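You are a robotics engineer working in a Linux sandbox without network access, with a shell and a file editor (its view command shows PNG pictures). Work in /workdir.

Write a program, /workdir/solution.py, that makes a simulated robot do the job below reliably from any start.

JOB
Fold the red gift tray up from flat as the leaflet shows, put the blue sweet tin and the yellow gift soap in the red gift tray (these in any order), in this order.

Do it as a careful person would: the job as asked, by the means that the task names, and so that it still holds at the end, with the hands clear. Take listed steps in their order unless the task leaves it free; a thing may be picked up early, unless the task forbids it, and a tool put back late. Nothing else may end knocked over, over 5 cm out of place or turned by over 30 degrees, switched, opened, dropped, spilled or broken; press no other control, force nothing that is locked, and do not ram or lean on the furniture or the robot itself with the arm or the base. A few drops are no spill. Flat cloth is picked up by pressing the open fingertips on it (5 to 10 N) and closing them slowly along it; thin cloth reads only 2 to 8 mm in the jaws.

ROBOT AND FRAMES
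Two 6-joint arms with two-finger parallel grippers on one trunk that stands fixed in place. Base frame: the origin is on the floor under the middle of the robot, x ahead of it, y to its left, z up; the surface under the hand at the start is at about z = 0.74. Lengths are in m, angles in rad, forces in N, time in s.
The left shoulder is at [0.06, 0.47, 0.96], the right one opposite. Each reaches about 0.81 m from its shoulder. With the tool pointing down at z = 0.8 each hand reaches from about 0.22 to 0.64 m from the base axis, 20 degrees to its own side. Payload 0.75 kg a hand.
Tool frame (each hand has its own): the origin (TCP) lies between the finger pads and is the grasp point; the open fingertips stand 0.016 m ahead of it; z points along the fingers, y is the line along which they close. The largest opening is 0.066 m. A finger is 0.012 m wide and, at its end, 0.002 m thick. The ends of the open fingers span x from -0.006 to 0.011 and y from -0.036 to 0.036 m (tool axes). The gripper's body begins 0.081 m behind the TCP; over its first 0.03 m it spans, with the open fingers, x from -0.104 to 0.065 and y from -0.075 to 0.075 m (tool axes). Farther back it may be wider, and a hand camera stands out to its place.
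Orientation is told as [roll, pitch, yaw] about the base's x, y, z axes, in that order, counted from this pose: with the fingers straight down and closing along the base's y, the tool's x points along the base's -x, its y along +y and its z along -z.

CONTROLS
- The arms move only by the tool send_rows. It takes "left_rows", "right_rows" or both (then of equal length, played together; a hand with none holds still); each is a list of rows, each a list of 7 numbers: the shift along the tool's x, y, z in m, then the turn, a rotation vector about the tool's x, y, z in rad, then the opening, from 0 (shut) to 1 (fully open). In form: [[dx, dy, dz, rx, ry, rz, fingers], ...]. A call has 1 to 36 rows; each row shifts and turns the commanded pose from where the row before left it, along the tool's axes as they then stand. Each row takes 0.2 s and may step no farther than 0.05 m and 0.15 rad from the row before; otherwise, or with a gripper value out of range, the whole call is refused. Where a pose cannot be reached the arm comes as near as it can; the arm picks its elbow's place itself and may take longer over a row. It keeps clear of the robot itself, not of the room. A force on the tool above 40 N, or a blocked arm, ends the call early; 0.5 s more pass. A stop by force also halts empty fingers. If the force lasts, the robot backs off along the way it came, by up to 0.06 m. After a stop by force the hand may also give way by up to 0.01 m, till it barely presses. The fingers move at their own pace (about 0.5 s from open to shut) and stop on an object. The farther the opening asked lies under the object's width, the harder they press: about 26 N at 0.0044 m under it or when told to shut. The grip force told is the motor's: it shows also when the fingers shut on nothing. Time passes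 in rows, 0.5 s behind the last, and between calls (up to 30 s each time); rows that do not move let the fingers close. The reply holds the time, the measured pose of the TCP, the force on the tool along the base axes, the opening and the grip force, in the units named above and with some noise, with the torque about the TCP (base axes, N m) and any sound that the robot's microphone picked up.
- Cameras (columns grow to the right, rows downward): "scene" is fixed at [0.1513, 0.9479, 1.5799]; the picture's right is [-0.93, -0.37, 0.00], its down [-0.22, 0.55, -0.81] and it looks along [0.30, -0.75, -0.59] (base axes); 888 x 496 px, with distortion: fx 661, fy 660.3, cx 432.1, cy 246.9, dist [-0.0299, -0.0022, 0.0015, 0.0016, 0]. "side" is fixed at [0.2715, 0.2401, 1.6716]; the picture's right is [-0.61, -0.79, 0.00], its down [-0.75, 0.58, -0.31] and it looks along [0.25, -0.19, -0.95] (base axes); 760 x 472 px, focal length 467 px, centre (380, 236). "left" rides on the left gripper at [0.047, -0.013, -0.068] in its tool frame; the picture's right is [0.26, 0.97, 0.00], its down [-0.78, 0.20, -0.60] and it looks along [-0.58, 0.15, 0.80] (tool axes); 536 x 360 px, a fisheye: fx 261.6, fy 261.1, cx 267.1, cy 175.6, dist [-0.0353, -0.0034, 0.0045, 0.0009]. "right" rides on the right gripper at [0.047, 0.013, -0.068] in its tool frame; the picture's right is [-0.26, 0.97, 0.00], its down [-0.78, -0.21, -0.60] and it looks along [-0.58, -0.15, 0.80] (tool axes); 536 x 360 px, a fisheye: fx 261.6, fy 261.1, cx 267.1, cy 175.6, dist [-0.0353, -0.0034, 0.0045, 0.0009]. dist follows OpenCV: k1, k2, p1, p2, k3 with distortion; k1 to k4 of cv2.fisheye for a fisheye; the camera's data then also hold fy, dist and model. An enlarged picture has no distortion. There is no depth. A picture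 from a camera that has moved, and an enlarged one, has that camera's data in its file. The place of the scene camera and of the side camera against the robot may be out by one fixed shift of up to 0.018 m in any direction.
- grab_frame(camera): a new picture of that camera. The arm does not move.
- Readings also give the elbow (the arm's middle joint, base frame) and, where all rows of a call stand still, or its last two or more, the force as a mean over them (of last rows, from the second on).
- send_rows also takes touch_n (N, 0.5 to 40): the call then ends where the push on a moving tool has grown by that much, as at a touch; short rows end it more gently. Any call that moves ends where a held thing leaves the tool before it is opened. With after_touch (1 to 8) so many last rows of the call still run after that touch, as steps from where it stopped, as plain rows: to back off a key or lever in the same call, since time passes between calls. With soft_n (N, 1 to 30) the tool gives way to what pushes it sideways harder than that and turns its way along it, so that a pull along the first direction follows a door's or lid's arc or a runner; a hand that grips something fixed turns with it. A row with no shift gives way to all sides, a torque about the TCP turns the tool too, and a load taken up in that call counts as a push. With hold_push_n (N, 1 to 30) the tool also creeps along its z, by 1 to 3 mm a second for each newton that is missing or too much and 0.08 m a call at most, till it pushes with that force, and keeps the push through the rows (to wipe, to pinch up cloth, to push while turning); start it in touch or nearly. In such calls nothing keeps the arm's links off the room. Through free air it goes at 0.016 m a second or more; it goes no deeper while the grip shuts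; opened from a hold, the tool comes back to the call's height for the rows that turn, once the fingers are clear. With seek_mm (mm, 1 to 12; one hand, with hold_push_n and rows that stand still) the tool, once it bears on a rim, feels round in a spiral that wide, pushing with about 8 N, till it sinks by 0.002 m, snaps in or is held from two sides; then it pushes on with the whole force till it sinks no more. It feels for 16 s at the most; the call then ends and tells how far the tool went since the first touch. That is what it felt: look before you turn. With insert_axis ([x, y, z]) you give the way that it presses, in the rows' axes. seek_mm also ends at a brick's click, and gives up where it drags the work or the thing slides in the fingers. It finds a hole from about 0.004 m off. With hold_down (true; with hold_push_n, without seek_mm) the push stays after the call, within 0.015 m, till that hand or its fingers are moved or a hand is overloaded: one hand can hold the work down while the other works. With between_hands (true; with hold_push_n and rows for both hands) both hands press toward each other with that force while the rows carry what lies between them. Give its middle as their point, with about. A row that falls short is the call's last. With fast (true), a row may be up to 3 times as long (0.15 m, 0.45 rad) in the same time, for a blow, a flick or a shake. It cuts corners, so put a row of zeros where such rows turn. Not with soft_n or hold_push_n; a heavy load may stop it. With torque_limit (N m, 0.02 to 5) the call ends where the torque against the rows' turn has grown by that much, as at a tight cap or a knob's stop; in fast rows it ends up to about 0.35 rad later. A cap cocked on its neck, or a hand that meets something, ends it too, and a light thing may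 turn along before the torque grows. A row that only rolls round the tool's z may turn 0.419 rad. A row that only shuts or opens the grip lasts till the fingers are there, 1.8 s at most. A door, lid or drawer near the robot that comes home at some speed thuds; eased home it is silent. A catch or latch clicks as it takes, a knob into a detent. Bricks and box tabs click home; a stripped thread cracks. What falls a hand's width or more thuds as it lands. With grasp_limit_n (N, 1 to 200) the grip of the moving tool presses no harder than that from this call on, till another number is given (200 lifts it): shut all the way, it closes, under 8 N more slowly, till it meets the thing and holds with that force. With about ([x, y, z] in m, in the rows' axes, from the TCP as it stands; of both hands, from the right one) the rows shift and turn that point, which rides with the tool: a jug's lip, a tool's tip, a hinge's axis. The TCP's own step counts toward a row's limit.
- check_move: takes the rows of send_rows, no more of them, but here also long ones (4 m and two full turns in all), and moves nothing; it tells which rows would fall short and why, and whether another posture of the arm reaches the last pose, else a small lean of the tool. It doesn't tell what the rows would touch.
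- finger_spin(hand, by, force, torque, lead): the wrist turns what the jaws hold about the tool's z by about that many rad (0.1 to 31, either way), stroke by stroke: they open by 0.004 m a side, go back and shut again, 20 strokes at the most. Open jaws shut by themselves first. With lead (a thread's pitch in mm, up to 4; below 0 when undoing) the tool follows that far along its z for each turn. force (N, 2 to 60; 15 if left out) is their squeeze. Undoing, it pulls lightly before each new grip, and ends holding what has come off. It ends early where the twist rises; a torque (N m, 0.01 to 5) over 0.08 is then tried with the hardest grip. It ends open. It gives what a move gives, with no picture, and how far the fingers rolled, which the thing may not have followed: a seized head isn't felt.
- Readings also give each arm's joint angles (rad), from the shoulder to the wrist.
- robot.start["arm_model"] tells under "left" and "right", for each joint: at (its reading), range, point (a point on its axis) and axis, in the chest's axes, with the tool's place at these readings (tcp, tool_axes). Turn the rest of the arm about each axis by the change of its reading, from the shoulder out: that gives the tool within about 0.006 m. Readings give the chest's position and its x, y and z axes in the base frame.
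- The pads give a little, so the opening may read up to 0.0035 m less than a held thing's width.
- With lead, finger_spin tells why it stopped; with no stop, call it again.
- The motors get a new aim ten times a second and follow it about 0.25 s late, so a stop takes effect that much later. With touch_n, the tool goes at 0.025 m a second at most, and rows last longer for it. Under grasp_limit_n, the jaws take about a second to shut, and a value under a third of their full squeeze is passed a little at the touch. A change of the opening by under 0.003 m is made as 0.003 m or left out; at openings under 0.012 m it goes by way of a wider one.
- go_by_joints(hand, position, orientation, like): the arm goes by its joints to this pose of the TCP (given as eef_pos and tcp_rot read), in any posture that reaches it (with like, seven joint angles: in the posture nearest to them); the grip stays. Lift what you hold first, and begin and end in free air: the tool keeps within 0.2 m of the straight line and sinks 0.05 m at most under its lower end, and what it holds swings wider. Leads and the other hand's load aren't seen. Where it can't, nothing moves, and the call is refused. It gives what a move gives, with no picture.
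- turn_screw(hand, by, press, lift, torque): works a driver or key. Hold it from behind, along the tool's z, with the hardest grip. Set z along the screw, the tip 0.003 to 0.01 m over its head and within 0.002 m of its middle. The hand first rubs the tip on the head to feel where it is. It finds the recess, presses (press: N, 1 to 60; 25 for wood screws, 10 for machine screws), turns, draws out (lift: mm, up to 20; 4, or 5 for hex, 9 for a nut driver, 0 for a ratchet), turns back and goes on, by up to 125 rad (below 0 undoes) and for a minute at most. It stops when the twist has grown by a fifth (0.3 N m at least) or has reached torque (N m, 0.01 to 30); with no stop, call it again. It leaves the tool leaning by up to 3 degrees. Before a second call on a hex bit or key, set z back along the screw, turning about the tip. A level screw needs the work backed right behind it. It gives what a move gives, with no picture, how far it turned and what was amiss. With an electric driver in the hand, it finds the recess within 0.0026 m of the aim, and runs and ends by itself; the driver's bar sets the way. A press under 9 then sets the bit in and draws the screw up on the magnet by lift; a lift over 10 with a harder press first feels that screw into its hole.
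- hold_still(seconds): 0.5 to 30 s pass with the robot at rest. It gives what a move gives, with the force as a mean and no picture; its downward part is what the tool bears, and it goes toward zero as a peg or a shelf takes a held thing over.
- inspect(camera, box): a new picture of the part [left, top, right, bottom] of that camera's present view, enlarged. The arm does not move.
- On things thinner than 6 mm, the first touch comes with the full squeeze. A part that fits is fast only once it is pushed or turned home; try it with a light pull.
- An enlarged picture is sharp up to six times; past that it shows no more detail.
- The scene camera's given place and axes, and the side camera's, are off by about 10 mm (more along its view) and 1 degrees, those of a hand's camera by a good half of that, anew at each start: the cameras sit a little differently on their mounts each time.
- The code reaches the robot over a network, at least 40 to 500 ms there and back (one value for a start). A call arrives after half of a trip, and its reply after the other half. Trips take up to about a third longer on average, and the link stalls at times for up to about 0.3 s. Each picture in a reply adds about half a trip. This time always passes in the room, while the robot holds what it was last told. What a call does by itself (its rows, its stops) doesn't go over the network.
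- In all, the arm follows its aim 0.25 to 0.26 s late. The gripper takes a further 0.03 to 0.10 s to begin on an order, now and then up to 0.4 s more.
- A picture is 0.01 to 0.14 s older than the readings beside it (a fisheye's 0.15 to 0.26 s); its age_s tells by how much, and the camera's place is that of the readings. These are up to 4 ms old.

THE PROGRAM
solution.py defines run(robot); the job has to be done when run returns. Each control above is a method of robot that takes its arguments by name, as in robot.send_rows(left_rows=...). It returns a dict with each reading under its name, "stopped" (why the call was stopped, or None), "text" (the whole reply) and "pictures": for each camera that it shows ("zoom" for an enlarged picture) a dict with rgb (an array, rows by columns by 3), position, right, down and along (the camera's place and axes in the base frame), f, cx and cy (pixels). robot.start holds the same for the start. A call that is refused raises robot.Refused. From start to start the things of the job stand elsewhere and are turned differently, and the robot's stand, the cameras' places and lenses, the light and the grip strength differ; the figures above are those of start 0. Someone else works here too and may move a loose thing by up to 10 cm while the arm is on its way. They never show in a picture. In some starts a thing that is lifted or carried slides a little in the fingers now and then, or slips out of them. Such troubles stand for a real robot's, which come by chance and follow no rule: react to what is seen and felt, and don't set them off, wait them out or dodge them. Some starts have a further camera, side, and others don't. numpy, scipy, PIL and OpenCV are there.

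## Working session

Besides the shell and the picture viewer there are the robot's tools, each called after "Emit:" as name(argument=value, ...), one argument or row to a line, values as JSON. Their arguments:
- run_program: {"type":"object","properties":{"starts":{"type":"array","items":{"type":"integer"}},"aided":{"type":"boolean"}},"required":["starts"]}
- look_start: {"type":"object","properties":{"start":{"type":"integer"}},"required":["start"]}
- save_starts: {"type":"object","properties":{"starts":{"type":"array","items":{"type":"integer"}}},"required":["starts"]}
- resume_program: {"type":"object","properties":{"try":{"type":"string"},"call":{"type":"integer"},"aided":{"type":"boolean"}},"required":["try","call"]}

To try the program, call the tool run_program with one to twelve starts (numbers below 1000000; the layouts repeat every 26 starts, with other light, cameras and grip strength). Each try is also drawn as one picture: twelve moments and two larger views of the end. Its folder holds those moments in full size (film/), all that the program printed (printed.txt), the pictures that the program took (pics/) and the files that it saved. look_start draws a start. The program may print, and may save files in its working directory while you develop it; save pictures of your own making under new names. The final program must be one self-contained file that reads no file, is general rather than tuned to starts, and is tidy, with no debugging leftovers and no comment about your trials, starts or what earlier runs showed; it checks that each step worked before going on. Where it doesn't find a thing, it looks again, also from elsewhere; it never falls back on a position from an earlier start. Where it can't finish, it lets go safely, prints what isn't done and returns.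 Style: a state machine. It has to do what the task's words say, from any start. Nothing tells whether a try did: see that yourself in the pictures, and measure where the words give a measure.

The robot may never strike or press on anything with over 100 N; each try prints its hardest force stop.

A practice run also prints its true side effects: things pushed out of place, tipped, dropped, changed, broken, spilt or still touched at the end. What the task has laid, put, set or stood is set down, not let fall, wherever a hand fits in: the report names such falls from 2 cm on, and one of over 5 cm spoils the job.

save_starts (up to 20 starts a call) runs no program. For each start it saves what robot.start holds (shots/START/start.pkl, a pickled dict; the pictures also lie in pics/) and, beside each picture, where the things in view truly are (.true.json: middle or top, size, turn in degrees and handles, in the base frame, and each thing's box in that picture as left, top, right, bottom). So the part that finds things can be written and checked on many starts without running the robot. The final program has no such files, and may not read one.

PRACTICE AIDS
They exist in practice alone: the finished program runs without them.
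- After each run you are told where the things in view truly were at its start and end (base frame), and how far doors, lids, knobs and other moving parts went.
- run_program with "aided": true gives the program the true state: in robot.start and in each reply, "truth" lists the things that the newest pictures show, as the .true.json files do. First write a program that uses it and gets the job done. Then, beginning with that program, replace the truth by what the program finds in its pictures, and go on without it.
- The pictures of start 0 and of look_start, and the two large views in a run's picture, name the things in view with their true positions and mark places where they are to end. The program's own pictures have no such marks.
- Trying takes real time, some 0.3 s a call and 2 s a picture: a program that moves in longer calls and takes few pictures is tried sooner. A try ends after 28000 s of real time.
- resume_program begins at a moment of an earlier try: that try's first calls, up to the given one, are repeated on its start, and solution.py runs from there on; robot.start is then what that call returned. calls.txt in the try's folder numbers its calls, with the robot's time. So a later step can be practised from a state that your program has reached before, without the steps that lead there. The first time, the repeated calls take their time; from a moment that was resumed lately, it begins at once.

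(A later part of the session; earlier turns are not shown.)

```bash
cd /workdir/dev; cat wall.py ear.py end.py full1.py
```

```text
def tool(T,h,s,lean,side=0,flip=1):
    """fingers closing across a long wall; lean>0: body outward; side: body toward own shoulder"""
    R=frame(T.D(-SIDE[h]*np.sin(side),0,-np.cos(side)),T.v*SIDE[h]*flip)
    return rv(np.cross(UP,s*T.v)*lean)@R
def finger(b,h,d):
    y=b.meas(h)[1][:,1]; return b.tip(h)+y*np.sign(y@d)*b.last[h+'_gripper_width']/2
def FG(X,R,d,w=OPEN,F=(0,0,0)): return Goal(X,R,w,F,np.sign(R[:,1]@d))
def relay(b,s,A,B,Fd=22,G=3):
    T=Tray(b); o=s*T.v; key='N' if s<0 else 'F'; ax=np.cross(o,UP)
    R=lambda h,a,side=0:tool(T,h,s,a,side,-1)
    E={h:T.P(SIDE[h]*0.08,s*0.123,0) for h in HANDS}; L=[]
    def show(t): L.append(f"{t}:{ang(b)[key]:.1f}/s{(T.c-Tray(b).c)@o*1000:.0f}"+''.join('[w%.0f q%.1f %.0f,%.1f]'%(b.last[h+'_gripper_width']*1000,ax@b.last[h+'_torque'],s*Tray(b).inv(finger(b,h,o))[1]*1000-123,(finger(b,h,o)[2]-TZ)*1000) for h in (A,B)))
    def flush(): print(f'[{b.n}]',' '.join(L)); L.clear()
    fly(b,{h:FG(E[h]+o*0.01+UP*0.02,R(h,0.14),o) for h in HANDS},0.08,grasp_limit_n=200)
    b.mv({h:FG(E[h]+o*0.01,R(h,0.14),o,F=-UP*8) for h in HANDS},step=0.005)
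    for h in HANDS: b.dz[h]+=finger(b,h,o)[2]-TZ; b.anchor(h)
    b.mv({h:FG(E[h]-o*0.002,R(h,0.14),o,F=-UP*6-o*3) for h in HANDS},step=0.003); show('slid')
    X={h:finger(b,h,o)*[1,1,0]+UP*TZ for h in HANDS}; F=-UP*Fd-o*5
    b.anchor(A); b.anchor(B)
    b.mv({h:FG(X[h],R(h,0.14),o,F=F) for h in HANDS}); a={h:0.14 for h in HANDS}; todo=list(HANDS)
    while todo:
        for h in todo: a[h]-=0.02
        b.mv({h:FG(X[h],R(h,a[h]),o,F=F) for h in todo},turn=0.01,hold=0,rest=0)
        todo=[h for h in todo if ax@b.last[h+'_torque']>0.1 and a[h]>-0.15]
    show(f'a{a[A]:.2f},{a[B]:.2f}')
    Xi={h:b.goal[h].X-R(h,a[h])[:,1]*np.sign(R(h,a[h])[:,1]@o)*OPEN/2 for h in HANDS}
    sweep=lambda h,x,w:b.mv({h:FG(Xi[h],R(h,x),-o,F=F).but(w=w)},turn=0.01,hold=0,rest=0)
    def shut(h,w,G): b.goal[h]=b.goal[h].but(w=w); b.mv({h:b.goal[h].but()},hold=3,rest=0,fric=0,grasp_limit_n=G)
    b.mv({A:FG(X[A],R(A,a[A]+0.03),o,F=F)},turn=0.01,hold=0,rest=0)
    shut(A,0.05,G); show('shut')
    sweep(A,a[A]-0.04,0.05); show('up'); sweep(A,a[A]-0.08,0.05); show('up')
    shut(B,0.04,4); show('B'); shut(A,OPEN,G); show('open'); flush()
    for x in (0.1,0.2,0.35,0.5):
        sweep(B,a[B]-x,0.04); show(f'{x}')
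        if ang(b)[key]<2 and REAL: break
    flush()
    return ang(b)[key]>20 or not REAL
def grip(b,h,w,G):
    b.goal[h]=b.goal[h].but(w=w); b.call('send_rows',**{h+'_rows':[[0,0,0,0,0,0,w/OPEN]]},grasp_limit_n=G); b.keep()

d=np.radians
def wallG(T,h,s,u,th,r,w,F=0,flip=1):
    o=s*T.v; return Goal(T.P(u,s*0.071,0.001)+r*(o*np.cos(th)+UP*np.sin(th)),tool(T,h,s,np.pi/2-th,0,flip),w,-UP*F)
def TT(x,y,a=0): return Tray(c=[x,y],u=[-np.sin(a),np.cos(a),0])
def takeover(b,A,B,u=0.0,r=0.026,top=128):
    s=-1; T=Tray(b); g=b.anchor(A); G=lambda th,r,w,F=0,T=T:wallG(T,A,s,u,d(th),r,w,F)
    b.mv({A:[g.but(F=(0,0,0)),g.but(UP*0.07+T.u*0.02,F=(0,0,0)),g.but(UP*0.08+T.u*0.08,F=(0,0,0))]}); fly(b,{A:G(45,0.08,0.03)},0.08); b.mv({A:G(45,r,0.03)},step=0.012,grasp_limit_n=200)
    grip(b,A,0,200); grip(b,B,OPEN,200); st(b,'clamp')
    g=b.anchor(B,w=OPEN); b.mv({B:[g.but(F=(0,0,0)),g.but(UP*0.06-T.u*0.02,F=(0,0,0))]}); park(b,B)
    T2=TT(0.39,0.05)
    b.mv({A:[G(th,r,0,4) for th in (45,60,75,90)]+[G(90,r,0,2,T2)]})
    b.mv({A:[G(th,r,0,5,T2) for th in np.linspace(90,top,4)]}); st(b,'over',A); b.wait(15)
    b.mv({A:[G(th,r,0,2,T2) for th in np.linspace(top,80,4)]})
def turn(b,A,u=0.0,r=0.026):
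    G=lambda th,T,z,F=0:wallG(T,A,-1,u,d(th),r,0,F).but(UP*z)
    g=b.goal[A]
    b.mv({A:[g.but(UP*0.08,F=(0,0,0))]+[G(88,TT(0.38,0.13,a),0.17) for a in np.linspace(0,np.pi,7)]+[G(88,TT(0.40,0.09,np.pi),0.06),G(90,TT(0.40,0.09,np.pi),0.0,3)]},turn=0.14); st(b,'down',A)
    grip(b,A,0.05,200); b.anchor(A); rise(b,[A]); st(b,'turned',[])
def holdG(T,h,u,th=83,w=0,F=0,side=0.3,r=0.026):
    o=-T.v; th=d(th); return Goal(T.P(u,-0.071,0.001)+r*(o*np.cos(th)+UP*np.sin(th)),tool(T,h,-1,np.pi/2-th,side,-1),w,-UP*F)
def hold(b,h,u,F=5,**k):
    T=Tray(b); fly(b,{h:holdG(T,h,u,w=0.045,**k)},0.09); grip(b,h,0,200); b.mv({h:holdG(T,h,u,F=F,**k)})
def letgo(b,h,w=0.04,z=0.1):
    b.mv({h:b.goal[h].but(F=(0,0,0))},hold=0); grip(b,h,w,200); rise(b,[h],z)
def earG(T,h,s,phi,w,flip,th=82,r=0.036,z=0.028):
    e=SIDE[h]*T.u; up=s*T.v*np.cos(d(th))+UP*np.sin(d(th)); n=np.cross(e,up); n*=-np.sign(n@T.v*s)
    t=e*np.cos(d(phi))+n*np.sin(d(phi)); m=-e*np.sin(d(phi))+n*np.cos(d(phi))
    return Goal(T.P(SIDE[h]*0.103,s*0.071,0.001)+up*z+t*r,frame(-up,m*flip),w)
def ear(b,h,s,top=150):
    T=Tray(b); flip=max((1,-1),key=lambda f:score(b,h,[earG(T,h,s,p,0,f) for p in np.linspace(0,top,6)]))
    G=lambda p,w=0:earG(T,h,s,p,w,flip)
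    fly(b,{h:G(0,0.045)},0.09); grip(b,h,0,200)
    b.mv({h:[G(p) for p in np.linspace(0,top,9)]},turn=0.14); st(b,'over'); b.wait(12)
    b.mv({h:[G(p) for p in np.linspace(top,88,4)]},turn=0.14); letgo(b,h,0.03); st(b,'ear',[])
def thing(b,n): return [x for x in b.truth if n in x['name']][0]
def move_thing(b,h,n,to):
    t=thing(b,n); c=np.array(t['centre']); y=np.array([0,1.,0])
    if 'soap' in n: a=d(t['yaw']); y=np.array([-np.sin(a),np.cos(a),0]); y*=np.sign(y[1])
    R=frame(-UP,y); X=np.array([*c[:2],TZ+0.008])
    fly(b,{h:Goal(X+UP*0.05,R,OPEN)},0.09); b.mv({h:Goal(X,R,OPEN)},step=0.012); grip(b,h,0.04,12); b.wait(0.5)
    fly(b,{h:Goal([*to,TZ+0.008],R,0.04)},0.09); st(b,'put',h); grip(b,h,OPEN,200); rise(b,[h])
def endG(T,h,u,z,lean,w,flip=1,finger=0,F=(0,0,0),v=0):
    """u: distance from the middle toward this hand's end; lean>0: body outward; finger +1: outer (lower) one"""
    flip*=SIDE[h]; e=SIDE[h]*T.u; R=frame(-e*np.sin(lean)-UP*np.cos(lean),e*flip); return Goal(T.P(SIDE[h]*u,v,z),R,w,F,finger*flip)
def flap(b,h):
    T=Tray(b); o=[]
    for x in b.truth:
        if 'inner wall' in x['name']:
            p=T.inv(np.array(x['centre']))
            if p[0]*SIDE[h]>0: return f'flap({p[0]*1000:.0f} {p[2]*1000:.0f})'
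def lift_end(b,B,A):
    T=Tray(b); L=0.8; f=1; G=lambda u,z,w=OPEN,F=(0,0,0):endG(T,B,u,z,L,w,f,1,F)
    fly(b,{B:G(0.228,0.015)},0.09); b.mv({B:G(0.228,0,F=-UP*5)},step=0.005); b.dz[B]+=finger(b,B,SIDE[B]*T.u)[2]-TZ; b.anchor(B); st(b,f'landed dz{b.dz[B]:.4f} q{b.q(B)}',B)
    g=b.goal[A]; b.mv({A:g.but(UP*0.032,F=(0,0,0))},step=0.01); st(b,'lifted '+flap(b,B),A)
    b.mv({B:G(0.18,0.002)},step=0.01); st(b,'under '+flap(b,B),B)
    b.mv({A:g.but(F=-UP*8)},step=0.01); st(b,'lowered '+flap(b,B),A)
    def C(ao,ai,r=0.026,w=0): return endG(T,B,0.1055+0.054*np.cos(d(ao))+r*np.cos(d(ai)),0.001+0.054*np.sin(d(ao))+r*np.sin(d(ai)),d(90-ai),w,f)
    b.mv({B:[C(5,44,w=0.012)]},step=0.006); grip(b,B,0,200); st(b,'clamped',B)
def crease_end(b,B,A,top=98):
    T=Tray(b); f=1
    def C(ao,ai,r=0.028,w=0,F=0): return endG(T,B,0.1055+0.054*np.cos(d(ao))+r*np.cos(d(ai)),0.001+0.054*np.sin(d(ao))+r*np.sin(d(ai)),d(90-ai),w,f,F=-UP*F)
    b.mv({B:[C(0,a,F=6) for a in np.linspace(44,top,6)]},step=0.012); st(b,'over'); b.wait(12); st(b,'held',B)
    b.mv({B:[C(a,top+a/4) for a in (20,40,60,75)]},step=0.012); st(b,"up",B); b.wait(10)
    b.mv({B:C(42,90)},step=0.012); grip(b,B,0.03,200); b.mv({B:C(42,90,0.075,0.03)}); st(b,'free',[])
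def pin(b,A,u=0.03,N=18,lean=0.4):
    T=Tray(b); press(b,{A:(T.P(SIDE[A]*u,0,0.002),pinU(T,A,lean))},N)
def roll(b,B,r=0.04,u0=0.1055):
    T=Tray(b); f=1; a=ang(b); k=B[0].upper(); ao=a[k+'o']; ai=ao+a[k+'t']+a[k+'i']
    if not REAL: ao,ai=48,50
    e=lambda a:np.array([np.cos(d(a)),np.sin(d(a))])
    def V(ao,ai,off=0,r=r):
        H=np.array([u0,0])+0.054*e(ao); Pi=H+r*e(ai)+(0.003+off)*e(ai-90); Po=H-0.032*e(ao)+0.001*e(ao-90); D=Pi-Po
        return endG(T,B,*Pi,min(np.arctan2(D[1],-D[0]),d(58)),min(np.linalg.norm(D),OPEN),f,-1)
    fly(b,{B:V(ao,ai,0.04)},0.09)
    for p in ((ao,ai),(70,85),(90,115),(90,140),(90,165),(90,190),(90,210),(90,230),(90,250)):
        b.mv({B:V(*p,r=min(r,np.interp(p[1],(170,250),(r,0.034))))},step=0.006,turn=0.05); st(b,f'V{p[1]:.0f} g{b.last[B+"_gripper_force"]}',B)
        if p[1]==230: zoom(b,'scene',T.P(SIDE[B]*0.1,0,0.03),0.12)
    b.mv({B:endG(T,B,u0-0.002,0.021,0,0.008,f)},step=0.006,turn=0.05); grip(b,B,0,200); st(b,'squeezed'); b.wait(2)
    grip(b,B,0.03,200); st(b,'free',[]); rise(b,[B]); st(b,'off',[])
def raise_end(b,B,r=0.082):
    T=Tray(b); G=lambda a,r=r:endG(T,B,0.1055+r*np.cos(d(a)),r*np.sin(d(a)),0.8,OPEN,1,1)
    b.mv({B:[G(2,0.076),G(15),G(30),G(45)]},step=0.012); st(b,'45',B)
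    b.mv({B:[G(60),G(75),G(88)]},step=0.012); st(b,'88',B); b.wait(10)
    b.mv({B:[G(70),G(50),G(35),G(35,0.15)]}); st(b,'free',[])
def tab(b,h):
    a=ang(b); k=h[0].upper(); s=np.cumsum(d([a[k+x] for x in 'oti'])); L=np.array([52,4.8,52.8])
    return f"tab(u{105.8+L@np.cos(s):.1f} z{0.8+L@np.sin(s):.2f}) g{b.last[h+'_gripper_force']}"
def enter(b,B,A):
    T=Tray(b); G=lambda u,z,F=(0,0,0),v=0:endG(T,B,u,z,0.8,OPEN,1,1,F,v)
    fly(b,{B:G(0.232,0.015,v=-0.03)},0.09); b.mv({B:G(0.232,0,-UP*5,-0.03)},step=0.005); b.dz[B]+=finger(b,B,SIDE[B]*T.u)[2]-TZ; b.anchor(B)
    g=b.goal[A]; b.mv({A:g.but(UP*0.042,F=(0,0,0))},step=0.01); st(b,'lifted '+flap(b,B))
    b.mv({B:[G(0.19,0.002,v=-0.03),G(0.18,0.002)]},step=0.01)
    b.mv({A:g.but(F=-UP*14)},step=0.01); st(b,'lowered '+flap(b,B))
def roll2(b,B,r=0.04,u0=0.1055):
    T=Tray(b); f=1; a=ang(b); k=B[0].upper(); ao=a[k+'o']; ai=ao+a[k+'t']+a[k+'i']
    if not REAL: ao,ai=48,50
    e=lambda a:np.array([np.cos(d(a)),np.sin(d(a))])
    def V(ao,ai,off=0,r=r):
        H=np.array([u0,0])+0.054*e(ao); Pi=H+r*e(ai)+(0.003+off)*e(ai-90); Po=H-0.032*e(ao)+0.001*e(ao-90); D=Pi-Po
        return endG(T,B,*Pi,min(np.arctan2(D[1],-D[0]),d(58)),min(np.linalg.norm(D),OPEN),f,-1)
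    fly(b,{B:V(ao,ai,0.04)},0.09)
    for p in ((ao,ai),(70,85),(90,115),(90,140),(90,165),(90,190),(90,210),(90,230)):
        b.mv({B:V(*p,r=min(r,np.interp(p[1],(170,250),(r,0.034))))},step=0.006,turn=0.05)
        if p[1] in (115,165,230): st(b,f'V{p[1]:.0f}',B)
    G=lambda z,a,w,F=0:endG(T,B,0.107,z,a,w,1,1,-UP*F); S=lambda t:st(b,t+' '+tab(b,B),B)
    b.mv({B:[G(0.018,0,0.028),G(0.006,0,0.028),G(0.013,-0.1,0.028)]},step=0.004); S('deep')
    for w in (0.018,0.012): b.mv({B:G(0.013,-0.1,w)},step=0.002)
    b.mv({B:G(0.013,-0.1,0.007).but(w=0)},step=0.002,grasp_limit_n=3); b.wait(2); S('G3')
    b.mv({B:G(0.009,-0.1,0.007,16).but(w=0)},step=0.002); b.wait(3); S('F')
    b.mv({B:G(0.006,-0.1,0.007).but(w=0)},step=0.002)
    grip(b,B,0.03,200); rise(b,[B]); S('off')
def pick(b,h,n,to,yaw=None,z=0):
    t=thing(b,n); c=np.array(t['centre']); y=np.array([0,1.,0])
    if 'soap' in n: a=d(t['yaw']); y=np.array([-np.sin(a),np.cos(a),0]); y*=np.sign(y[1])
    def G(p,y,w,z):
        r=np.array([p[0]-0.06,p[1]-SIDE[h]*0.47,0]); return Goal([*p[:2],TZ+z],rv(np.cross(unit(r),UP)*np.clip((np.linalg.norm(r)-0.54)*5,0,0.5))@frame(-UP,y),w)
    fly(b,{h:G(c,y,OPEN,0.06)},0.1); b.mv({h:G(c,y,OPEN,0.012)},step=0.012); grip(b,h,0.035,12); b.wait(0.5); st(b,'got '+n,h)
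    fly(b,{h:G(to,y if yaw is None else yaw,0.035,0.012+z)},0.11); grip(b,h,OPEN,200); rise(b,[h]); print(thing(b,n)['centre'],thing(b,n)['tilt'])
def wall(b,A,B):
    for k in range(3):
        drag(b,(0.43,0))
        if relay(b,-1,A,B): break
        for h in HANDS: b.anchor(h,w=OPEN)
        rise(b,HANDS)
    else: raise RuntimeError('relay')
    takeover(b,A,B)
def job(b):
    A,B='left','right'
    for h,n,to in (('left','tin',(0.53,0.39)),('right','soap',(0.53,-0.33))):
        c=thing(b,n)['centre']
        if c[0]<0.5 or abs(c[1])<0.3 and c[0]<0.62: pick(b,h,n,to)
    wall(b,A,B); turn(b,A); wall(b,A,B); grip(b,A,0.04,200); rise(b,[A]); st(b,'walls',[])
    hold(b,'left',0.075); T=TT(0.385,0); b.mv({'left':holdG(T,'left',0.075,F=5)},step=0.015); st(b,'moved','left')
    if not REAL: thing(b,'red gift tray')['centre']=[0.385,0,0.741]
    for A,B in (('left','right'),('right','left')):
        if A=='right': letgo(b,B); park(b,B); hold(b,A,-0.075)
        for s in (-1,1): ear(b,B,s)
        park(b,B)
    for A,B in (('right','left'),('left','right')):
        if A=='left': letgo(b,B); park(b,B); hold(b,A,0.065)
        b.mv({A:holdG(Tray(b),A,SIDE[A]*(0.075 if A=='right' else 0.065),88,F=14)})
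        enter(b,B,A); raise_end(b,B); roll2(b,B); park(b,B)
    letgo(b,A); park(b,A); st(b,'folded',[])
    T=Tray(b); pick(b,'left','tin',T.P(0.04,0,0),T.v,0.002); park(b,'left'); T=Tray(b); pick(b,'right','soap',T.P(-0.04,0,0),T.v,0.002); park(b,'right'); st(b,'end',[])
def run(robot):
    b=begin(robot)
    try: job(b)
    except Exception as e:
        import traceback; print(traceback.format_exc()[-500:])
```

```bash
cd /workdir/dev; cat vis.py v2.py v3.py v4.py c1.py mock.py
```

```text
MM=1e-3
def _panels():
    """name -> (parent, hinge point, hinge axis, outline) in the flat blank's axes: x across, y along"""
    P={'base':(None,None,None,[(-71,-105.8),(71,-105.8),(71,105.8),(-71,105.8)])}
    for s,a in ((-1,'near'),(1,'far')):
        P[a]=('base',(71*s,0),(0,-s),[(71*s,-103.3),(123*s,-103.3),(123*s,103.3),(71*s,103.3)])
        for e,h in ((1,'left'),(-1,'right')):
            P[f'{a} {h} ear']=(a,(0,103.3*e),(e,0),[(x*s,y*e) for x,y in ((72.6,103.3),(121.4,103.3),(117.7,146),(105.4,169.6),(76.5,169.6),(73,165.5))])
    for e,h in ((1,'left'),(-1,'right')):
        parent='base'
        for a,y0,y1,x0,x1 in (('outer',105.8,157.8,71.4,71.4),('top',157.8,162.6,68.6,68.4),('inner',162.6,213,68.4,65.5)):
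            P[f'{h} {a}']=(parent,(0,y0*e),(e,0),[(-x0,y0*e),(x0,y0*e),(x1,y1*e),(-x1,y1*e)]); parent=f'{h} {a}'
    f=lambda p:None if p is None else np.insert(np.array(p,float),2,0,-1)
    return {k:(p,None if p is None else f(o)*MM,f(a),f(c)*MM) for k,(p,o,a,c) in P.items()}
PANELS=_panels(); HINGES=[k for k in PANELS if k!='base']
def corners(S):
    """S: dict x,y,z,yaw,roll,pitch,hinges(rad)"""
    T={'base':(rv(UP*S['yaw'])@rv([S['roll'],S['pitch'],0]),np.array([S['x'],S['y'],TZ+0.0008+S['z']]))}; out=[]
    for k,(p,o,a,c) in PANELS.items():
        if p: R,t=T[p]; Rh=rv(a*S[k]); T[k]=(R@Rh,t+R@(o-Rh@o))
        out.append(c@T[k][0].T+T[k][1])
    return np.vstack(out)
_n=np.cumsum([0]+[len(v[3]) for v in PANELS.values()]); LOOPS=[np.arange(a,c) for a,c in zip(_n,_n[1:])]
def _samples(step=0.006):
    C=np.vstack([v[3] for v in PANELS.values()]); o=[]
    for L in LOOPS:
        for i,j in zip(L,np.roll(L,-1)):
            n=int(np.linalg.norm(C[i]-C[j])/step); o+=[(i,j,(k+0.5)/n) for k in range(n)]
    i,j,t=map(np.array,zip(*o)); return i,j,t[:,None]
EI,EJ,ET=_samples()
def flat(x,y,yaw): return dict(x=x,y=y,z=0,yaw=yaw,roll=0,pitch=0,**{k:0. for k in HINGES})
def classes(rgb):
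    """redness in 0..1 and a mask of pixels too dark to tell"""
    f=cv2.GaussianBlur(rgb.astype(np.float32),(0,0),0.7); R,G,B=f[...,0],f[...,1],f[...,2]
    red=np.clip((1-np.maximum(G,B)/(R+4)-0.25)/0.3,0,1); dark=(f.max(-1)<48)
    return red,dark
def moved(P,c):
    R=rv(c[3:]); return dict(P,position=P['position']+c[:3],**{k:R@P[k] for k in('right','down','along')})
def pick(im,p): return cv2.remap(im.astype(np.float32),p[...,0].astype(np.float32),p[...,1].astype(np.float32),cv2.INTER_LINEAR,borderValue=0)
def outline(P,C):
    """edge samples that lie on the silhouette, with their pixels and outward normals"""
    H,W=P['rgb'].shape[:2]; X=C[EI]+(C[EJ]-C[EI])*ET; p=proj(P,X); t=proj(P,X+(C[EJ]-C[EI])*0.01)-p; t/=np.linalg.norm(t,axis=1,keepdims=True)+1e-9; n=t[:,::-1]*[1,-1]
    M=np.zeros((H,W),np.uint8); k=np.linspace(0,1,6)[:-1,None,None]
    for L in LOOPS:
        Q=(C[L]+k*(C[np.roll(L,-1)]-C[L])).transpose(1,0,2).reshape(-1,3); cv2.fillPoly(M,[np.clip(proj(P,Q)*16,-1e5,1e5).astype(np.int32)],1,shift=4)
    a,c=(pick(M,p[:,None]+s*n[:,None]*np.array([2,4])[:,None]).mean(1) for s in (1,-1))
    ok=(np.abs(a-c)>0.7)&(p[:,0]>5)&(p[:,0]<W-6)&(p[:,1]>5)&(p[:,1]<H-6)&((X-P['position'])@P['along']>0.03)
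    return np.flatnonzero(ok),p[ok],(n*np.sign(c-a)[:,None])[ok],M
def edges(red,dark,p,n,reach):
    s=np.arange(-reach-2,reach+2.1,0.5); Q=p[:,None]+n[:,None]*s[:,None]; r=pick(red,Q); d=pick(dark,Q)>0.2
    cross=(r[:,4:-5]>=0.5)&(r[:,5:-4]<0.5)&(r[:,:-9]>0.6)&(r[:,9:]<0.3)&~d[:,:-9]&~d[:,9:]
    k=np.argmin(np.where(cross,np.abs(s[4:-5]),1e3),1); i=np.arange(len(p)); a,c=r[i,k+4],r[i,k+5]
    return s[k+4]+0.5*(a-0.5)/np.maximum(a-c,1e-3),cross[i,k],~d[:,len(s)//2-6:len(s)//2+7].any(1)
def shift(P,red,dark,C,reach):
    i,p,n,_=outline(P,C); g=np.arange(-reach,reach+1,3.); G=np.stack(np.meshgrid(g,g),-1).reshape(-1,1,2); v=(2*red-1)*~dark
    sc=(pick(v,p-4*n+G)-pick(v,p+4*n+G)).sum(1); d=G[np.argmax(sc),0]/P['f']
    return np.r_[0,0,0,-d[0]*P['down']+d[1]*P['right']]
def fit(pics,S,sig,camsig,search=0):
    keys=list(sig); m=len(keys); cl=[classes(P['rgb']) for P in pics]; prior=np.r_[[sig[k] for k in keys],np.concatenate([np.repeat(c,3) for c in camsig])]; x=np.zeros(len(prior))
    state=lambda x:dict(S,**{k:S[k]+x[j] for j,k in enumerate(keys)}); cam=lambda x,k:moved(pics[k],x[m+6*k:m+6*k+6])
    if search:
        for k,P in enumerate(pics): x[m+6*k:m+6*k+6]=shift(P,*cl[k],corners(S),search)
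    for reach in (16,16,10,10,6,4,3,3):
        C=corners(state(x)); obs=[]; seen=0
        for k in range(len(pics)):
            i,p,n,_=outline(cam(x,k),C)
            if len(i): s,ok,vis=edges(*cl[k],p,n,reach); obs.append((k,i[ok],(p+n*s[:,None])[ok],n[ok])); seen+=(vis|ok).sum()
        def res(x):
            C=corners(state(x)); return np.concatenate([((proj(cam(x,k),C[EI[i]]+(C[EJ[i]]-C[EI[i]])*ET[i])-p)*n).sum(1) for k,i,p,n in obs]+[[]])
        r=res(x); J=np.stack([(res(x+1e-5*e)-r)/1e-5 for e in np.eye(len(x))],1); dx=np.zeros(len(x))
        for _ in range(4):
            w=0.25/(1+((r+J@dx)/(reach/4))**2); A=J.T@(J*w[:,None])+np.diag(prior**-2.); dx=-np.linalg.solve(A,J.T@(w*r)+x/prior**2)
        x=x+dx
    good=(np.abs(r+J@dx)<1.5).sum()
    return state(x),[cam(x,k) for k in range(len(pics))],dict(good=good,seen=seen,rms=np.sqrt(np.mean((r+J@dx)**2)) if len(r) else 9,cov=np.linalg.inv(A),x=x)
def draw(P,S):
    im=P['rgb'].copy(); C=corners(S); X=C[EI]+(C[EJ]-C[EI])*ET
    for u,v in proj(P,X): cv2.circle(im,(int(np.clip(u,-9,999)*16),int(np.clip(v,-9,999)*16)),10,(0,255,255),-1,shift=4)
    return im
import pickle,sys,time,builtins
exec(open('lib1.py').read().replace("open('log.txt','w')","None")); print=builtins.print; exec(open('vis.py').read())
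def truthS(truth):
    d={x['name'][14:]:np.array(x['centre']) for x in truth if 'tray' in x['name'] and 'centre' in x}; t=[x for x in truth if x['name']=='red gift tray'][0]
    N=dict(zip(['left inner wall','left wall top','left outer wall'],[188.25,160.3,132])); A=[];B=[]
    for k,c in d.items():
        u=v=0; e=-1 if 'left' in k else 1; f=-1 if 'front' in k else 1
        if 'ear' in k: u,v=135.1*e,95.6*f
        elif k in('front wall','back wall'): v=97*f
        elif k: u=N[k.replace('right','left')]*e
        A.append(complex(u,v)*1e-3); B.append(complex(*c[:2]))
    A=np.array(A);B=np.array(B); r=np.vdot(A-A.mean(),B-B.mean()); r/=abs(r); c=B.mean()-r*A.mean()
    return flat(c.real,c.imag,(np.angle(r))%np.pi-np.pi/2)
if __name__=='__main__':
  out={}; ims=[]
  for run in sys.argv[1:]:
    D=pickle.load(open(f'/workdir/runs/{run}/cal.pkl','rb')); s0=pickle.load(open(f'/workdir/runs/{run}/start.pkl','rb')); S=truthS(s0['truth']); out[run]=[]
    t=time.time()
    for tag,cam,P,last,cmd in D:
        if tag=='fing': continue
        _,(Q,),I=fit([P],S,{},[(0.02,0.08)],45)
        out[run].append((cam,{k:v for k,v in P.items() if k!='rgb'},I,last,cmd)); ims.append(draw(Q,S))
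        if run==sys.argv[1] and len(out[run])<19: print(cam,I['good'],I['seen'],round(I['rms'],2),(I['x'][:3]*1000).round(1),np.degrees(I['x'][3:]).round(1),(np.sqrt(np.diag(I['cov']))[:3]*1000).round(1))
    print(time.time()-t,[int(100*o[2]['good']/o[2]['seen']) for o in out[run]])
  pickle.dump(out,open('/tmp/calfit.pkl','wb'))
  ims=[i for i in ims if i.shape[0]==360][::5]; cv2.imwrite('/workdir/pics/a.png',cv2.resize(np.vstack([np.hstack(ims[i:i+4]) for i in (0,4,8)]),None,fx=0.8,fy=0.8,interpolation=cv2.INTER_AREA)[...,::-1])
import pickle,sys,time,builtins
exec(open('lib1.py').read().replace("open('log.txt','w')","None")); print=builtins.print; exec(open('vis.py').read())
from scipy.optimize import least_squares
out=pickle.load(open('/tmp/calfit.pkl','rb'))
def gtorque(K,q):
    p,R,P,A=K.fk(q,True); M=[(0.5*(P[1]+P[2]),1.0,2),(0.5*(P[2]+P[4]),1.0,3),(P[4],0.4,4),(p-R[:,2]*0.11,0.7,6),(p-R[:,2]*0.1+R[:,0]*0.0,0.1,6)]
    return np.array([sum(np.cross(c-P[j],-UP*9.8*m)@A[j] for c,m,n in M if j<n) for j in range(6)])
for mode in ('off','off+flex','off+flex+base'):
  print(mode)
  for run,O in out.items():
    s0=pickle.load(open(f'/workdir/runs/{run}/start.pkl','rb'))
    for h in HANDS:
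        K=Kin(s0,h); D=[]
        for cam,P,I,last,cmd in O:
            if cam!=h: continue
            p=np.array(last[h+'_eef_pos']); R=rpy2R(last[h+'_tcp_rot']); q=K.ik(p,R,np.array(last[h+'_joint angles'])[[0,1,3,4,5,6]])[0]
            info=np.linalg.inv(I['cov']*0.15+np.diag([0.0003**2]*3+[0.001**2]*3)); D.append((q,p,R,P,I['x'],np.linalg.cholesky(info).T,gtorque(K,q)))
        def pred(x,d):
            q,p,R,P,_,_,g=d; p1,R1=K.fk(q+x[:6]+x[12:18]*g); p1=p1+x[18:21]; c=R.T@(P['position']-p); return np.r_[p1+R1@(c+x[6:9])-P['position'],logR(R1@rv(x[9:12])@R.T)],p1+R1@TIP-p-R@TIP
        pr=np.r_[[0.04]*6,[0.004]*3,[0.01]*3,[0.01 if 'flex' in mode else 1e-6]*6,[0.005 if 'base' in mode else 1e-6]*3]
        f=lambda x:np.concatenate([d[5]@(pred(x*pr,d)[0]-d[4]) for d in D]+[x]); r=least_squares(f,np.zeros(21)); x=r.x*pr
        tip=np.array([pred(x,d)[1] for d in D])*1000; E=np.array([pred(x,d)[0]-d[4] for d in D])
        print(run[4:],h[0],'chi %.1f'%np.sqrt(np.mean(r.fun**2)),'dq',np.degrees(x[:6]).round(1),'cam',(x[6:9]*1000).round(1),np.degrees(x[9:12]).round(1),*(['flex',(x[12:18]*1000).round(0)] if 'flex' in mode else []),*([(x[18:]*1000).round(0)] if 'base' in mode else []),'res',(E[:,:3].std()*1000).round(1),np.degrees(E[:,3:].std()).round(2),'tip',np.abs(tip).max(0).round(0))
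from v2 import *
import glob,json
ims=[]
for s in range(26):
    st0=pickle.load(open(f'/workdir/shots/{s}/start.pkl','rb')); tr=json.load(open(glob.glob(f'/workdir/shots/{s}/pics/*side.true.json')[0]))['things']; t2=json.load(open(glob.glob(f'/workdir/shots/{s}/pics/*scene.true.json')[0]))['things']
    tr=list({x['name']:x for x in tr+t2}.values()); S=truthS(tr); P=st0['pictures']['scene']; _,(Q,),I=fit([P],S,{},[(0.015,0.02)],24)
    X,Y=np.meshgrid(np.arange(0.8,0.15,-0.003),np.arange(0.6,-0.5,-0.003),indexing='ij'); G=np.stack([X,Y,X*0+TZ],-1); m=proj(Q,G.reshape(-1,3)).reshape(*X.shape,2).astype(np.float32)
    im=cv2.remap(P['rgb'],m[...,0],m[...,1],cv2.INTER_LINEAR)
    for x in (0.3,0.6): im[int((0.8-x)/0.003),::3]=(0,200,0)
    for y in (-0.3,0,0.3): im[::3,int((0.6-y)/0.003)]=(0,200,0)
    cv2.putText(im,str(s),(4,20),0,0.7,(255,255,0),2); ims.append(im)
ims+=[ims[0]*0]*4; cv2.imwrite('/workdir/pics/a.png',np.vstack([np.hstack(ims[i:i+5]) for i in range(0,30,5)])[...,::-1])
def run(robot):
    b=begin(robot); T=Tray(b); rng=np.random.default_rng(1); D=[]
    def pic(cam,tag):
        r=b.call('grab_frame',camera=cam); D.append((tag,cam,r['pictures'][cam],{k:v for k,v in b.last.items() if k not in('pictures','truth')},b.cmd.get(cam)))
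    fly(b,{h:Goal([0.33,SIDE[h]*0.36,0.95],R0,OPEN) for h in HANDS})
    for cam in ('scene','side'):
        if cam in b.start['pictures']: D.append(('zoom',cam,zoom(b,cam,T.c,0.33),None,None))
    for h in HANDS:
        P=b.start['pictures'][h]; p,R=np.array(b.start[h+'_eef_pos']),rpy2R(b.start[h+'_tcp_rot']); al=R.T@P['along']; cp=R.T@(P['position']-p)
        for w in (0,0.03,OPEN): b.mv({h:b.goal[h].but(w=w)},hold=4); pic(h,'fing')
        G=[]
        while len(G)<16:
            X=np.array([rng.uniform(0.3,0.52),SIDE[h]*rng.uniform(-0.08,0.25),rng.uniform(0.81,0.92)]); l=rng.normal(0,0.35,2)
            R=rv([*l,0])@rv(UP*rng.uniform(-3,3))@R0; g=Goal(X,R,OPEN); q,e=solve(b,h,g)
            c=X-R@TIP+R@cp; body=hand_pts(b.K[h],q,OPEN)[0]
            if e>1e-3 or np.linalg.norm(l)>0.8 or abs(q[5])>2.9 or unit(T.c-c)@(R@al)<0.9 or body[:,0].max()>0.585 or body[:,0].min()<0.22 or body[:,2].min()<0.795: continue
            G.append((q[5],g))
        for _,g in sorted(G,key=lambda x:x[0]): fly(b,{h:g},0.12); pic(h,'cal')
        fly(b,{h:Goal([0.33,SIDE[h]*0.36,0.95],R0,OPEN)},0.15)
    pickle.dump(D,open('cal.pkl','wb')); st(b,'end',[])
"""kinematic stand-in: catches code errors and IK failures. usage: mock.py RUNFOLDER"""
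import sys,os,pickle,runpy,copy,numpy as np
os.makedirs('/tmp/mock',exist_ok=True); os.chdir('/tmp/mock')
M=runpy.run_path(os.environ.get('S','/workdir/solution.py'))
class Robot:
    class Refused(Exception): pass
    def __init__(s):
        s.start=pickle.load(open('/workdir/runs/'+(sys.argv[1] if len(sys.argv)>1 else '024_start4')+'/start.pkl','rb')); s.r=dict(s.start); s.r['text']=''; s.r['stopped']=None
        s.K={h:M['Kin'](s.start,h) for h in M['HANDS']}; s.n=0; s.up={}
    def send_rows(s,**k):
        s.r=dict(s.r); s.n+=1
        for h in M['HANDS']:
            if h+'_rows' not in k: continue
            p=np.array(s.r[h+'_eef_pos'])-[0,0,s.up.get(h,0)]; R=M['rpy2R'](s.r[h+'_tcp_rot']); q=np.array(s.r[h+'_joint angles'])[[0,1,3,4,5,6]]
            assert len(k[h+'_rows'])<=36
            for r in k[h+'_rows']:
                p=p+R@r[:3]; R=R@M['rv'](r[3:6]); q,e=s.K[h].ik(p,R,q)
                if e>2e-3: print('mock: row short',s.n,h,p,e)
            s.up[h]=max(0,0.74-min((p+R@[0.0025,y*r[6]*0.033,0.016])[2] for y in (1,-1))); p=p+[0,0,s.up[h]]
            s.r[h+'_eef_pos']=list(p); s.r[h+'_tcp_rot']=list(M['R2rpy'](R)); s.r[h+'_joint angles']=list(np.insert(q,2,0)); s.r[h+'_gripper_width']=r[6]*0.066
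        return s.r
    def hold_still(s,**k): return s.r
    def grab_frame(s,camera): return s.r
    def inspect(s,camera,box): r=dict(s.r); r['pictures']={'zoom':s.r['pictures'][camera]}; return r
G=M['run'].__globals__; d0=G.get('drag')
def drag(b,c,*a,**k):
    d0(b,c,*a,**k)
    for t in b.truth:
        if t['name']=='red gift tray': t['centre']=[*c[:2],0.741]; t['yaw']=-90+np.degrees(c[2] if len(c)>2 else 0)
G['drag']=drag
M['run'](Robot()); print(open('log.txt').read()[-600:])
```

View /workdir/start0/pics/000_scene.png

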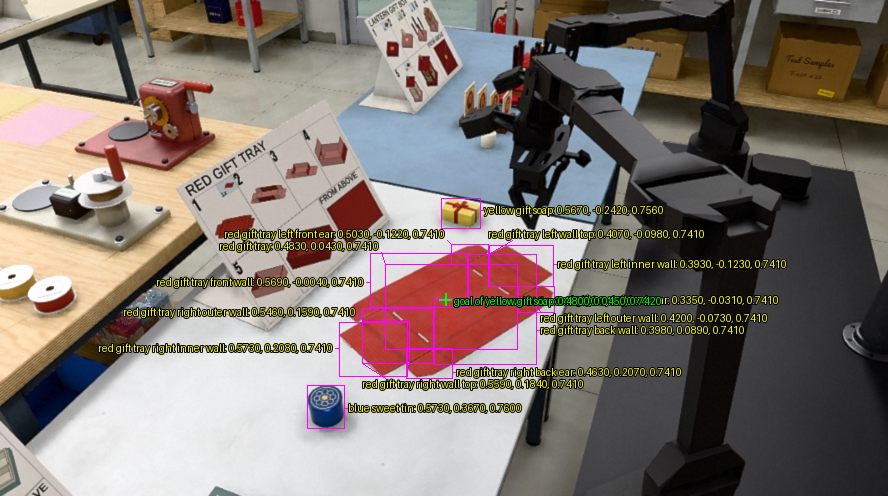

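```bash
cd /workdir; ls runs/051_start0 runs/051_start0/film; cat runs/051_start0/log.txt | cut -c1-230 | head -90
```

```text
runs/051_start0:
calls.txt
film
film.png
log.txt
pics
printed.txt
solution.py
start.pkl
states.pkl

runs/051_start0/film:
00_0s.png
01_28s.png
02_52s.png
03_76s.png
04_102s.png
05_129s.png
06_187s.png
07_238s.png
08_297s.png
09_382s.png
10_487s.png
11_580s.png
[4] got soap  T(483 43 1)-28/0 | r (-212 208 13) d(-212 208 12) F(-2 -1 0) w51
[0.531, -0.329, 0.756] 0
[12] dragged  T(442 7 1)-13/0
   EXTRA 29 ['stopped in row 1 (left hand): the force on the tool passed its limit at 44 N (the readings are from after the stop); the']
[29] slid:0.2/s3[w66 q0.6 1,0.1][w66 q0.4 -0,-0.0] a-0.00,0.06:0.7/s5[w65 q-0.9 -1,0.0][w66 q-0.8 -0,-0.3] shut:0.8/s5[w60 q0.9 -2,-0.3][w66 q-0.8 -0,-0.3] up:3.7/s6[w59 q-1.0 -0,2.4][w66 q-0.7 -1,-0.1] up:6.4/s6[w59 q-1.0 -1,5.0]
[30] 0.1:0.7/s14[w62 q-0.2 8,5.8][w40 q-0.5 -17,3.7]
[36] dragged N=0.7 T(434 2 1)-5/0
[53] slid:0.7/s3[w66 q0.5 -0,-0.1][w66 q0.4 1,0.1] a-0.00,0.06:1.4/s3[w66 q-1.0 -1,0.2][w64 q-0.7 -2,-0.5] shut:0.7/s4[w63 q1.0 -0,-0.3][w64 q-0.8 -1,-0.4] up:4.2/s4[w63 q-0.9 -1,2.7][w64 q-0.7 -1,-0.4] up:6.6/s4[w62 q-0.9 -2,5.2]
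[57] 0.1:13.2/s5[w64 q-0.6 -0,5.5][w63 q-0.8 -2,4.7] 0.2:20.1/s5[w64 q-0.5 -0,5.5][w63 q-0.8 -3,10.2] 0.35:30.6/s5[w64 q-0.5 -1,5.5][w62 q-0.7 -6,17.7] 0.5:41.0/s6[w64 q-0.5 0,5.4][w60 q-0.5 -10,25.1]
   CLOSE 13
[62] clamp N=44 RFe=0.9 Ro=1.0 T(443 1 2)-6/0 | l (-2 -89 22) d(-1 -92 19) F(1 2 -0) w1 | r (-89 -87 13) d(-84 -94 18) F(-5 -8 27) w62
[66] over N=127 RFe=0.9 Ro=0.5 T(392 48 1)-2/0 | l (-2 -53 26) d(0 -57 21) F(-2 2 8) w1
[70] down F=89 LNe=0.9 RNe=0.7 Ro=0.6 T(398 89 1)-2/0 | l (4 72 29) d(4 73 27) F(8 -8 3) w1
[72] turned F=75 LNe=0.9 RNe=0.7 Ro=0.6 T(398 88 1)-2/0
[77] dragged F=74 RNe=0.5 T(431 13 1)-2/0
[94] slid:0.2/s1[w66 q0.2 -1,0.1][w66 q0.4 0,0.1] a-0.00,0.06:0.2/s3[w65 q-0.9 -1,0.1][w66 q-0.8 -2,-0.6] shut:0.2/s3[w63 q0.7 -1,-0.3][w66 q-0.8 -2,-0.6] up:3.6/s4[w62 q-1.0 -1,2.9][w65 q-0.6 -1,-0.5] up:5.9/s4[w62 q-1.0 -1,5.1][
[98] 0.1:12.7/s4[w64 q-0.6 -0,5.6][w65 q-0.9 -2,4.8] 0.2:19.5/s4[w64 q-0.7 -0,5.5][w64 q-0.8 -4,10.2] 0.35:30.1/s4[w64 q-0.6 -1,5.4][w63 q-0.7 -7,18.1] 0.5:40.5/s5[w64 q-0.6 0,5.5][w62 q-0.5 -10,25.3]
   EXTRA 100 ["left hand out of reach, approached as far as the arm can: row 26 (row 26: the arm would meet the robot's body; short by "]
   CLOSE 17
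[103] clamp N=41 F=74 RNe=0.5 T(437 14 1)-3/0 | l (-0 -87 17) d(-1 -90 19) F(5 0 4) w2 | r (-91 -85 13) d(-91 -85 13) F(-9 -12 27) w62
[107] over N=127 F=74 RNe=0.5 T(394 45 1)-3/0 | l (-0 -55 22) d(2 -59 21) F(0 2 12) w1
[111] walls N=76 F=74 RNe=0.5 T(392 46 1)-3/0
[115] moved N=82 F=74 RNe=0.5 T(380 -4 1)-2/0 | l (80 -73 21) d(77 -72 27) F(-0 1 7) w1
[118] over N=82 F=74 RNe=137 T(365 -18 2)-5/0 | l (81 -73 22) d(88 -62 27) F(-12 -2 1) w1 | r (-61 -36 10) d(-59 -40 31) F(16 2 -2) w3
[123] ear N=82 F=74 RNe=82 T(376 -8 1)-3/0
[126] over N=80 F=75 RNe=82 RFe=144 T(379 -9 1)-4/0 | l (80 -74 21) d(79 -74 27) F(-4 5 1) w1 | r (-67 45 11) d(-70 55 31) F(-3 -14 4) w2
[131] ear N=82 F=75 RNe=82 RFe=84 T(381 -6 1)-2/0
[142] over N=80 F=75 LNe=147 RNe=20 RFe=84 T(390 -11 1)-6/0 | l (75 -55 26) d(72 -57 31) F(5 -2 0) w1 | r (-87 -75 4) d(-76 -79 27) F(-1 -2 10) w1
[147] ear N=85 F=75 LNe=88 RNe=12 RFe=84 T(389 -10 1)-5/0
[150] over N=85 F=80 LNe=88 LFe=146 RNe=12 RFe=84 T(389 -11 1)-6/0 | l (75 55 25) d(74 56 31) F(-9 13 8) w1 | r (-87 -73 4) d(-76 -78 27) F(1 0 7) w1
[155] ear N=85 F=76 LNe=88 LFe=87 RNe=12 RFe=84 T(389 -11 1)-6/0
[160] lifted flap(188 27) N=76 F=75 LNe=88 LFe=87 RNe=15 RFe=84 T(399 -19 22)-10/15 | l (211 -44 23) d(211 -44 23) F(5 -8 22) w64 | r (-88 -72 40) d(-74 -77 69) F(-2 -1 -2) w1
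   EXTRA 161 ['stopped in row 3 (left hand): the force on the tool passed its limit at 49 N (the readings are from after the stop); the']
[162] lowered flap(188 11) N=87 F=75 LNe=88 LFe=87 RNe=15 RFe=84 Ro=1.1 T(392 -14 7)-10/3 | l (206 -36 24) d(206 -35 24) F(-1 1 2) w65 | r (-89 -74 12) d(-77 -69 27) F(0 -0 -1) w1
[163] 45 N=87 F=75 LNe=88 LFe=87 RNe=17 RFe=84 Lo=31 Lt=8 Li=7 Ro=0.9 T(394 -17 6)-11/3 | l (147 -7 76) d(143 -5 82) F(0 5 -3) w66
[164] 88 N=87 F=75 LNe=89 LFe=87 RNe=17 RFe=84 Lo=81 Lt=4.8 Li=4.1 Ro=0.9 T(394 -17 7)-11/3 | l (91 -5 104) d(88 -4 106) F(-0 1 -0) w66
[166] free N=87 F=75 LNe=88 LFe=87 RNe=16 RFe=84 Lo=45 Lt=1.4 Li=1.4 Ro=0.9 T(393 -16 7)-11/3
[170] V115 N=87 F=75 LNe=90 LFe=91 RNe=16 RFe=84 Lo=90 Lt=10 Li=9 Ro=0.9 T(393 -16 7)-11/3 | l (113 2 64) d(109 0 64) F(0 -1 0) w66
[172] V165 N=87 F=79 LNe=98 LFe=104 RNe=16 RFe=84 Lo=91 Lt=64 Li=13 Ro=0.9 T(393 -16 5)-11/3 | l (90 1 44) d(87 -0 45) F(-0 7 -1) w61
[175] V230 N=88 F=86 LNe=90 LFe=90 RNe=15 RFe=84 Lo=89 Lt=101 Li=42 Ro=0.7 T(392 -16 5)-10/3 | l (96 4 27) d(94 3 25) F(1 -1 1) w25
[176] deep tab(u81.7 z3.12) g1.2 N=88 F=86 LNe=90 LFe=90 RNe=16 RFe=84 Lo=89 Lt=101 Li=58 Ro=0.7 T(392 -16 7)-11/2 | l (97 2 11) d(93 1 12) F(4 -6 -1) w27
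   EXTRA 177 ['LOST']
   EXTRA 179 ['LOST']
[182] G3 tab(u101.5 z1.27) g4.9 N=87 F=84 LNe=90 LFe=90 RNe=16 RFe=84 Lo=90 Lt=74 Li=106 Ro=0.7 T(392 -16 5)-11/3 | l (106 2 10) d(104 1 13) F(1 -1 -1) w7
[184] F tab(u101.5 z0.67) g17.3 N=88 F=85 LNe=90 LFe=90 RNe=16 RFe=84 Lo=90 Lt=82 Li=99 Ro=0.7 T(392 -16 5)-11/2 | l (105 1 5) d(104 1 9) F(4 -5 9) w6
[187] off tab(u100.3 z0.75) g0.1 N=88 F=85 LNe=90 LFe=90 RNe=16 RFe=84 Lo=90 Lt=82 Li=98 Ro=0.6 T(392 -16 5)-11/2 | l (106 3 98) d(104 1 100) F(-6 7 -2) w30
[199] lifted flap(-188 42) N=85 F=85 LNe=90 LFe=90 RNe=32 RFe=84 Lo=90 Lt=82 Li=97 T(395 -21 38)-15/2 | l (69 -72 70) d(69 -75 69) F(-5 6 -2) w1 | r (-205 -25 23) d(-205 -25 23) F(-8 -6 12) w65
   EXTRA 200 ['stopped in row 3 (right hand): the force on the tool passed its limit at 50 N (the readings are from after the stop); th']
[201] lowered flap(-188 1) N=90 F=85 LNe=90 LFe=90 RNe=32 RFe=84 Lo=90 Lt=82 Li=97 T(390 -15 1)-16/0 | l (66 -71 32) d(63 -69 27) F(7 -8 21) w1 | r (-205 -13 23) d(-205 -13 23) F(3 1 -0) w66
[202] 45 N=89 F=85 LNe=90 LFe=90 RNe=32 RFe=84 Lo=90 Lt=82 Li=97 T(390 -15 1)-16/0 | r (-143 -1 81) d(-140 -0 82) F(1 -1 -1) w66
[203] 88 N=89 F=85 LNe=90 LFe=90 RNe=32 RFe=84 Lo=90 Lt=82 Li=97 T(390 -16 1)-16/0 | r (-88 -1 102) d(-84 -0 106) F(-2 -1 -2) w66
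[205] free N=88 F=85 LNe=90 LFe=90 RNe=32 RFe=84 Lo=90 Lt=82 Li=97 T(391 -16 1)-16/0
y", line 435, in job
    enter(b,B,A); raise_end(b,B); roll2(b,B); park(b,B)
                                  ~~~~~^^^^^
  File "solution.py", line 394, in roll2
    fly(b,{B:V(ao,ai,0.04)},0.09)
    ~~~^^^^^^^^^^^^^^^^^^^^^^^^^^
  File "solution.py", line 241, in fly
    if e>1e-3: raise RuntimeError(f'NO POSE {h} {top.X} {q1}')
               ^^^^^^^^^^^^^^^^^^^^^^^^^^^^^^^^^^^^^^^^^^^^^^^
RuntimeError: NO POSE right [ 0.3282 -0.2352  0.83  ] [ 0.9139  1.2217  1.0723 -2.008   2.1991  3.0543]
```

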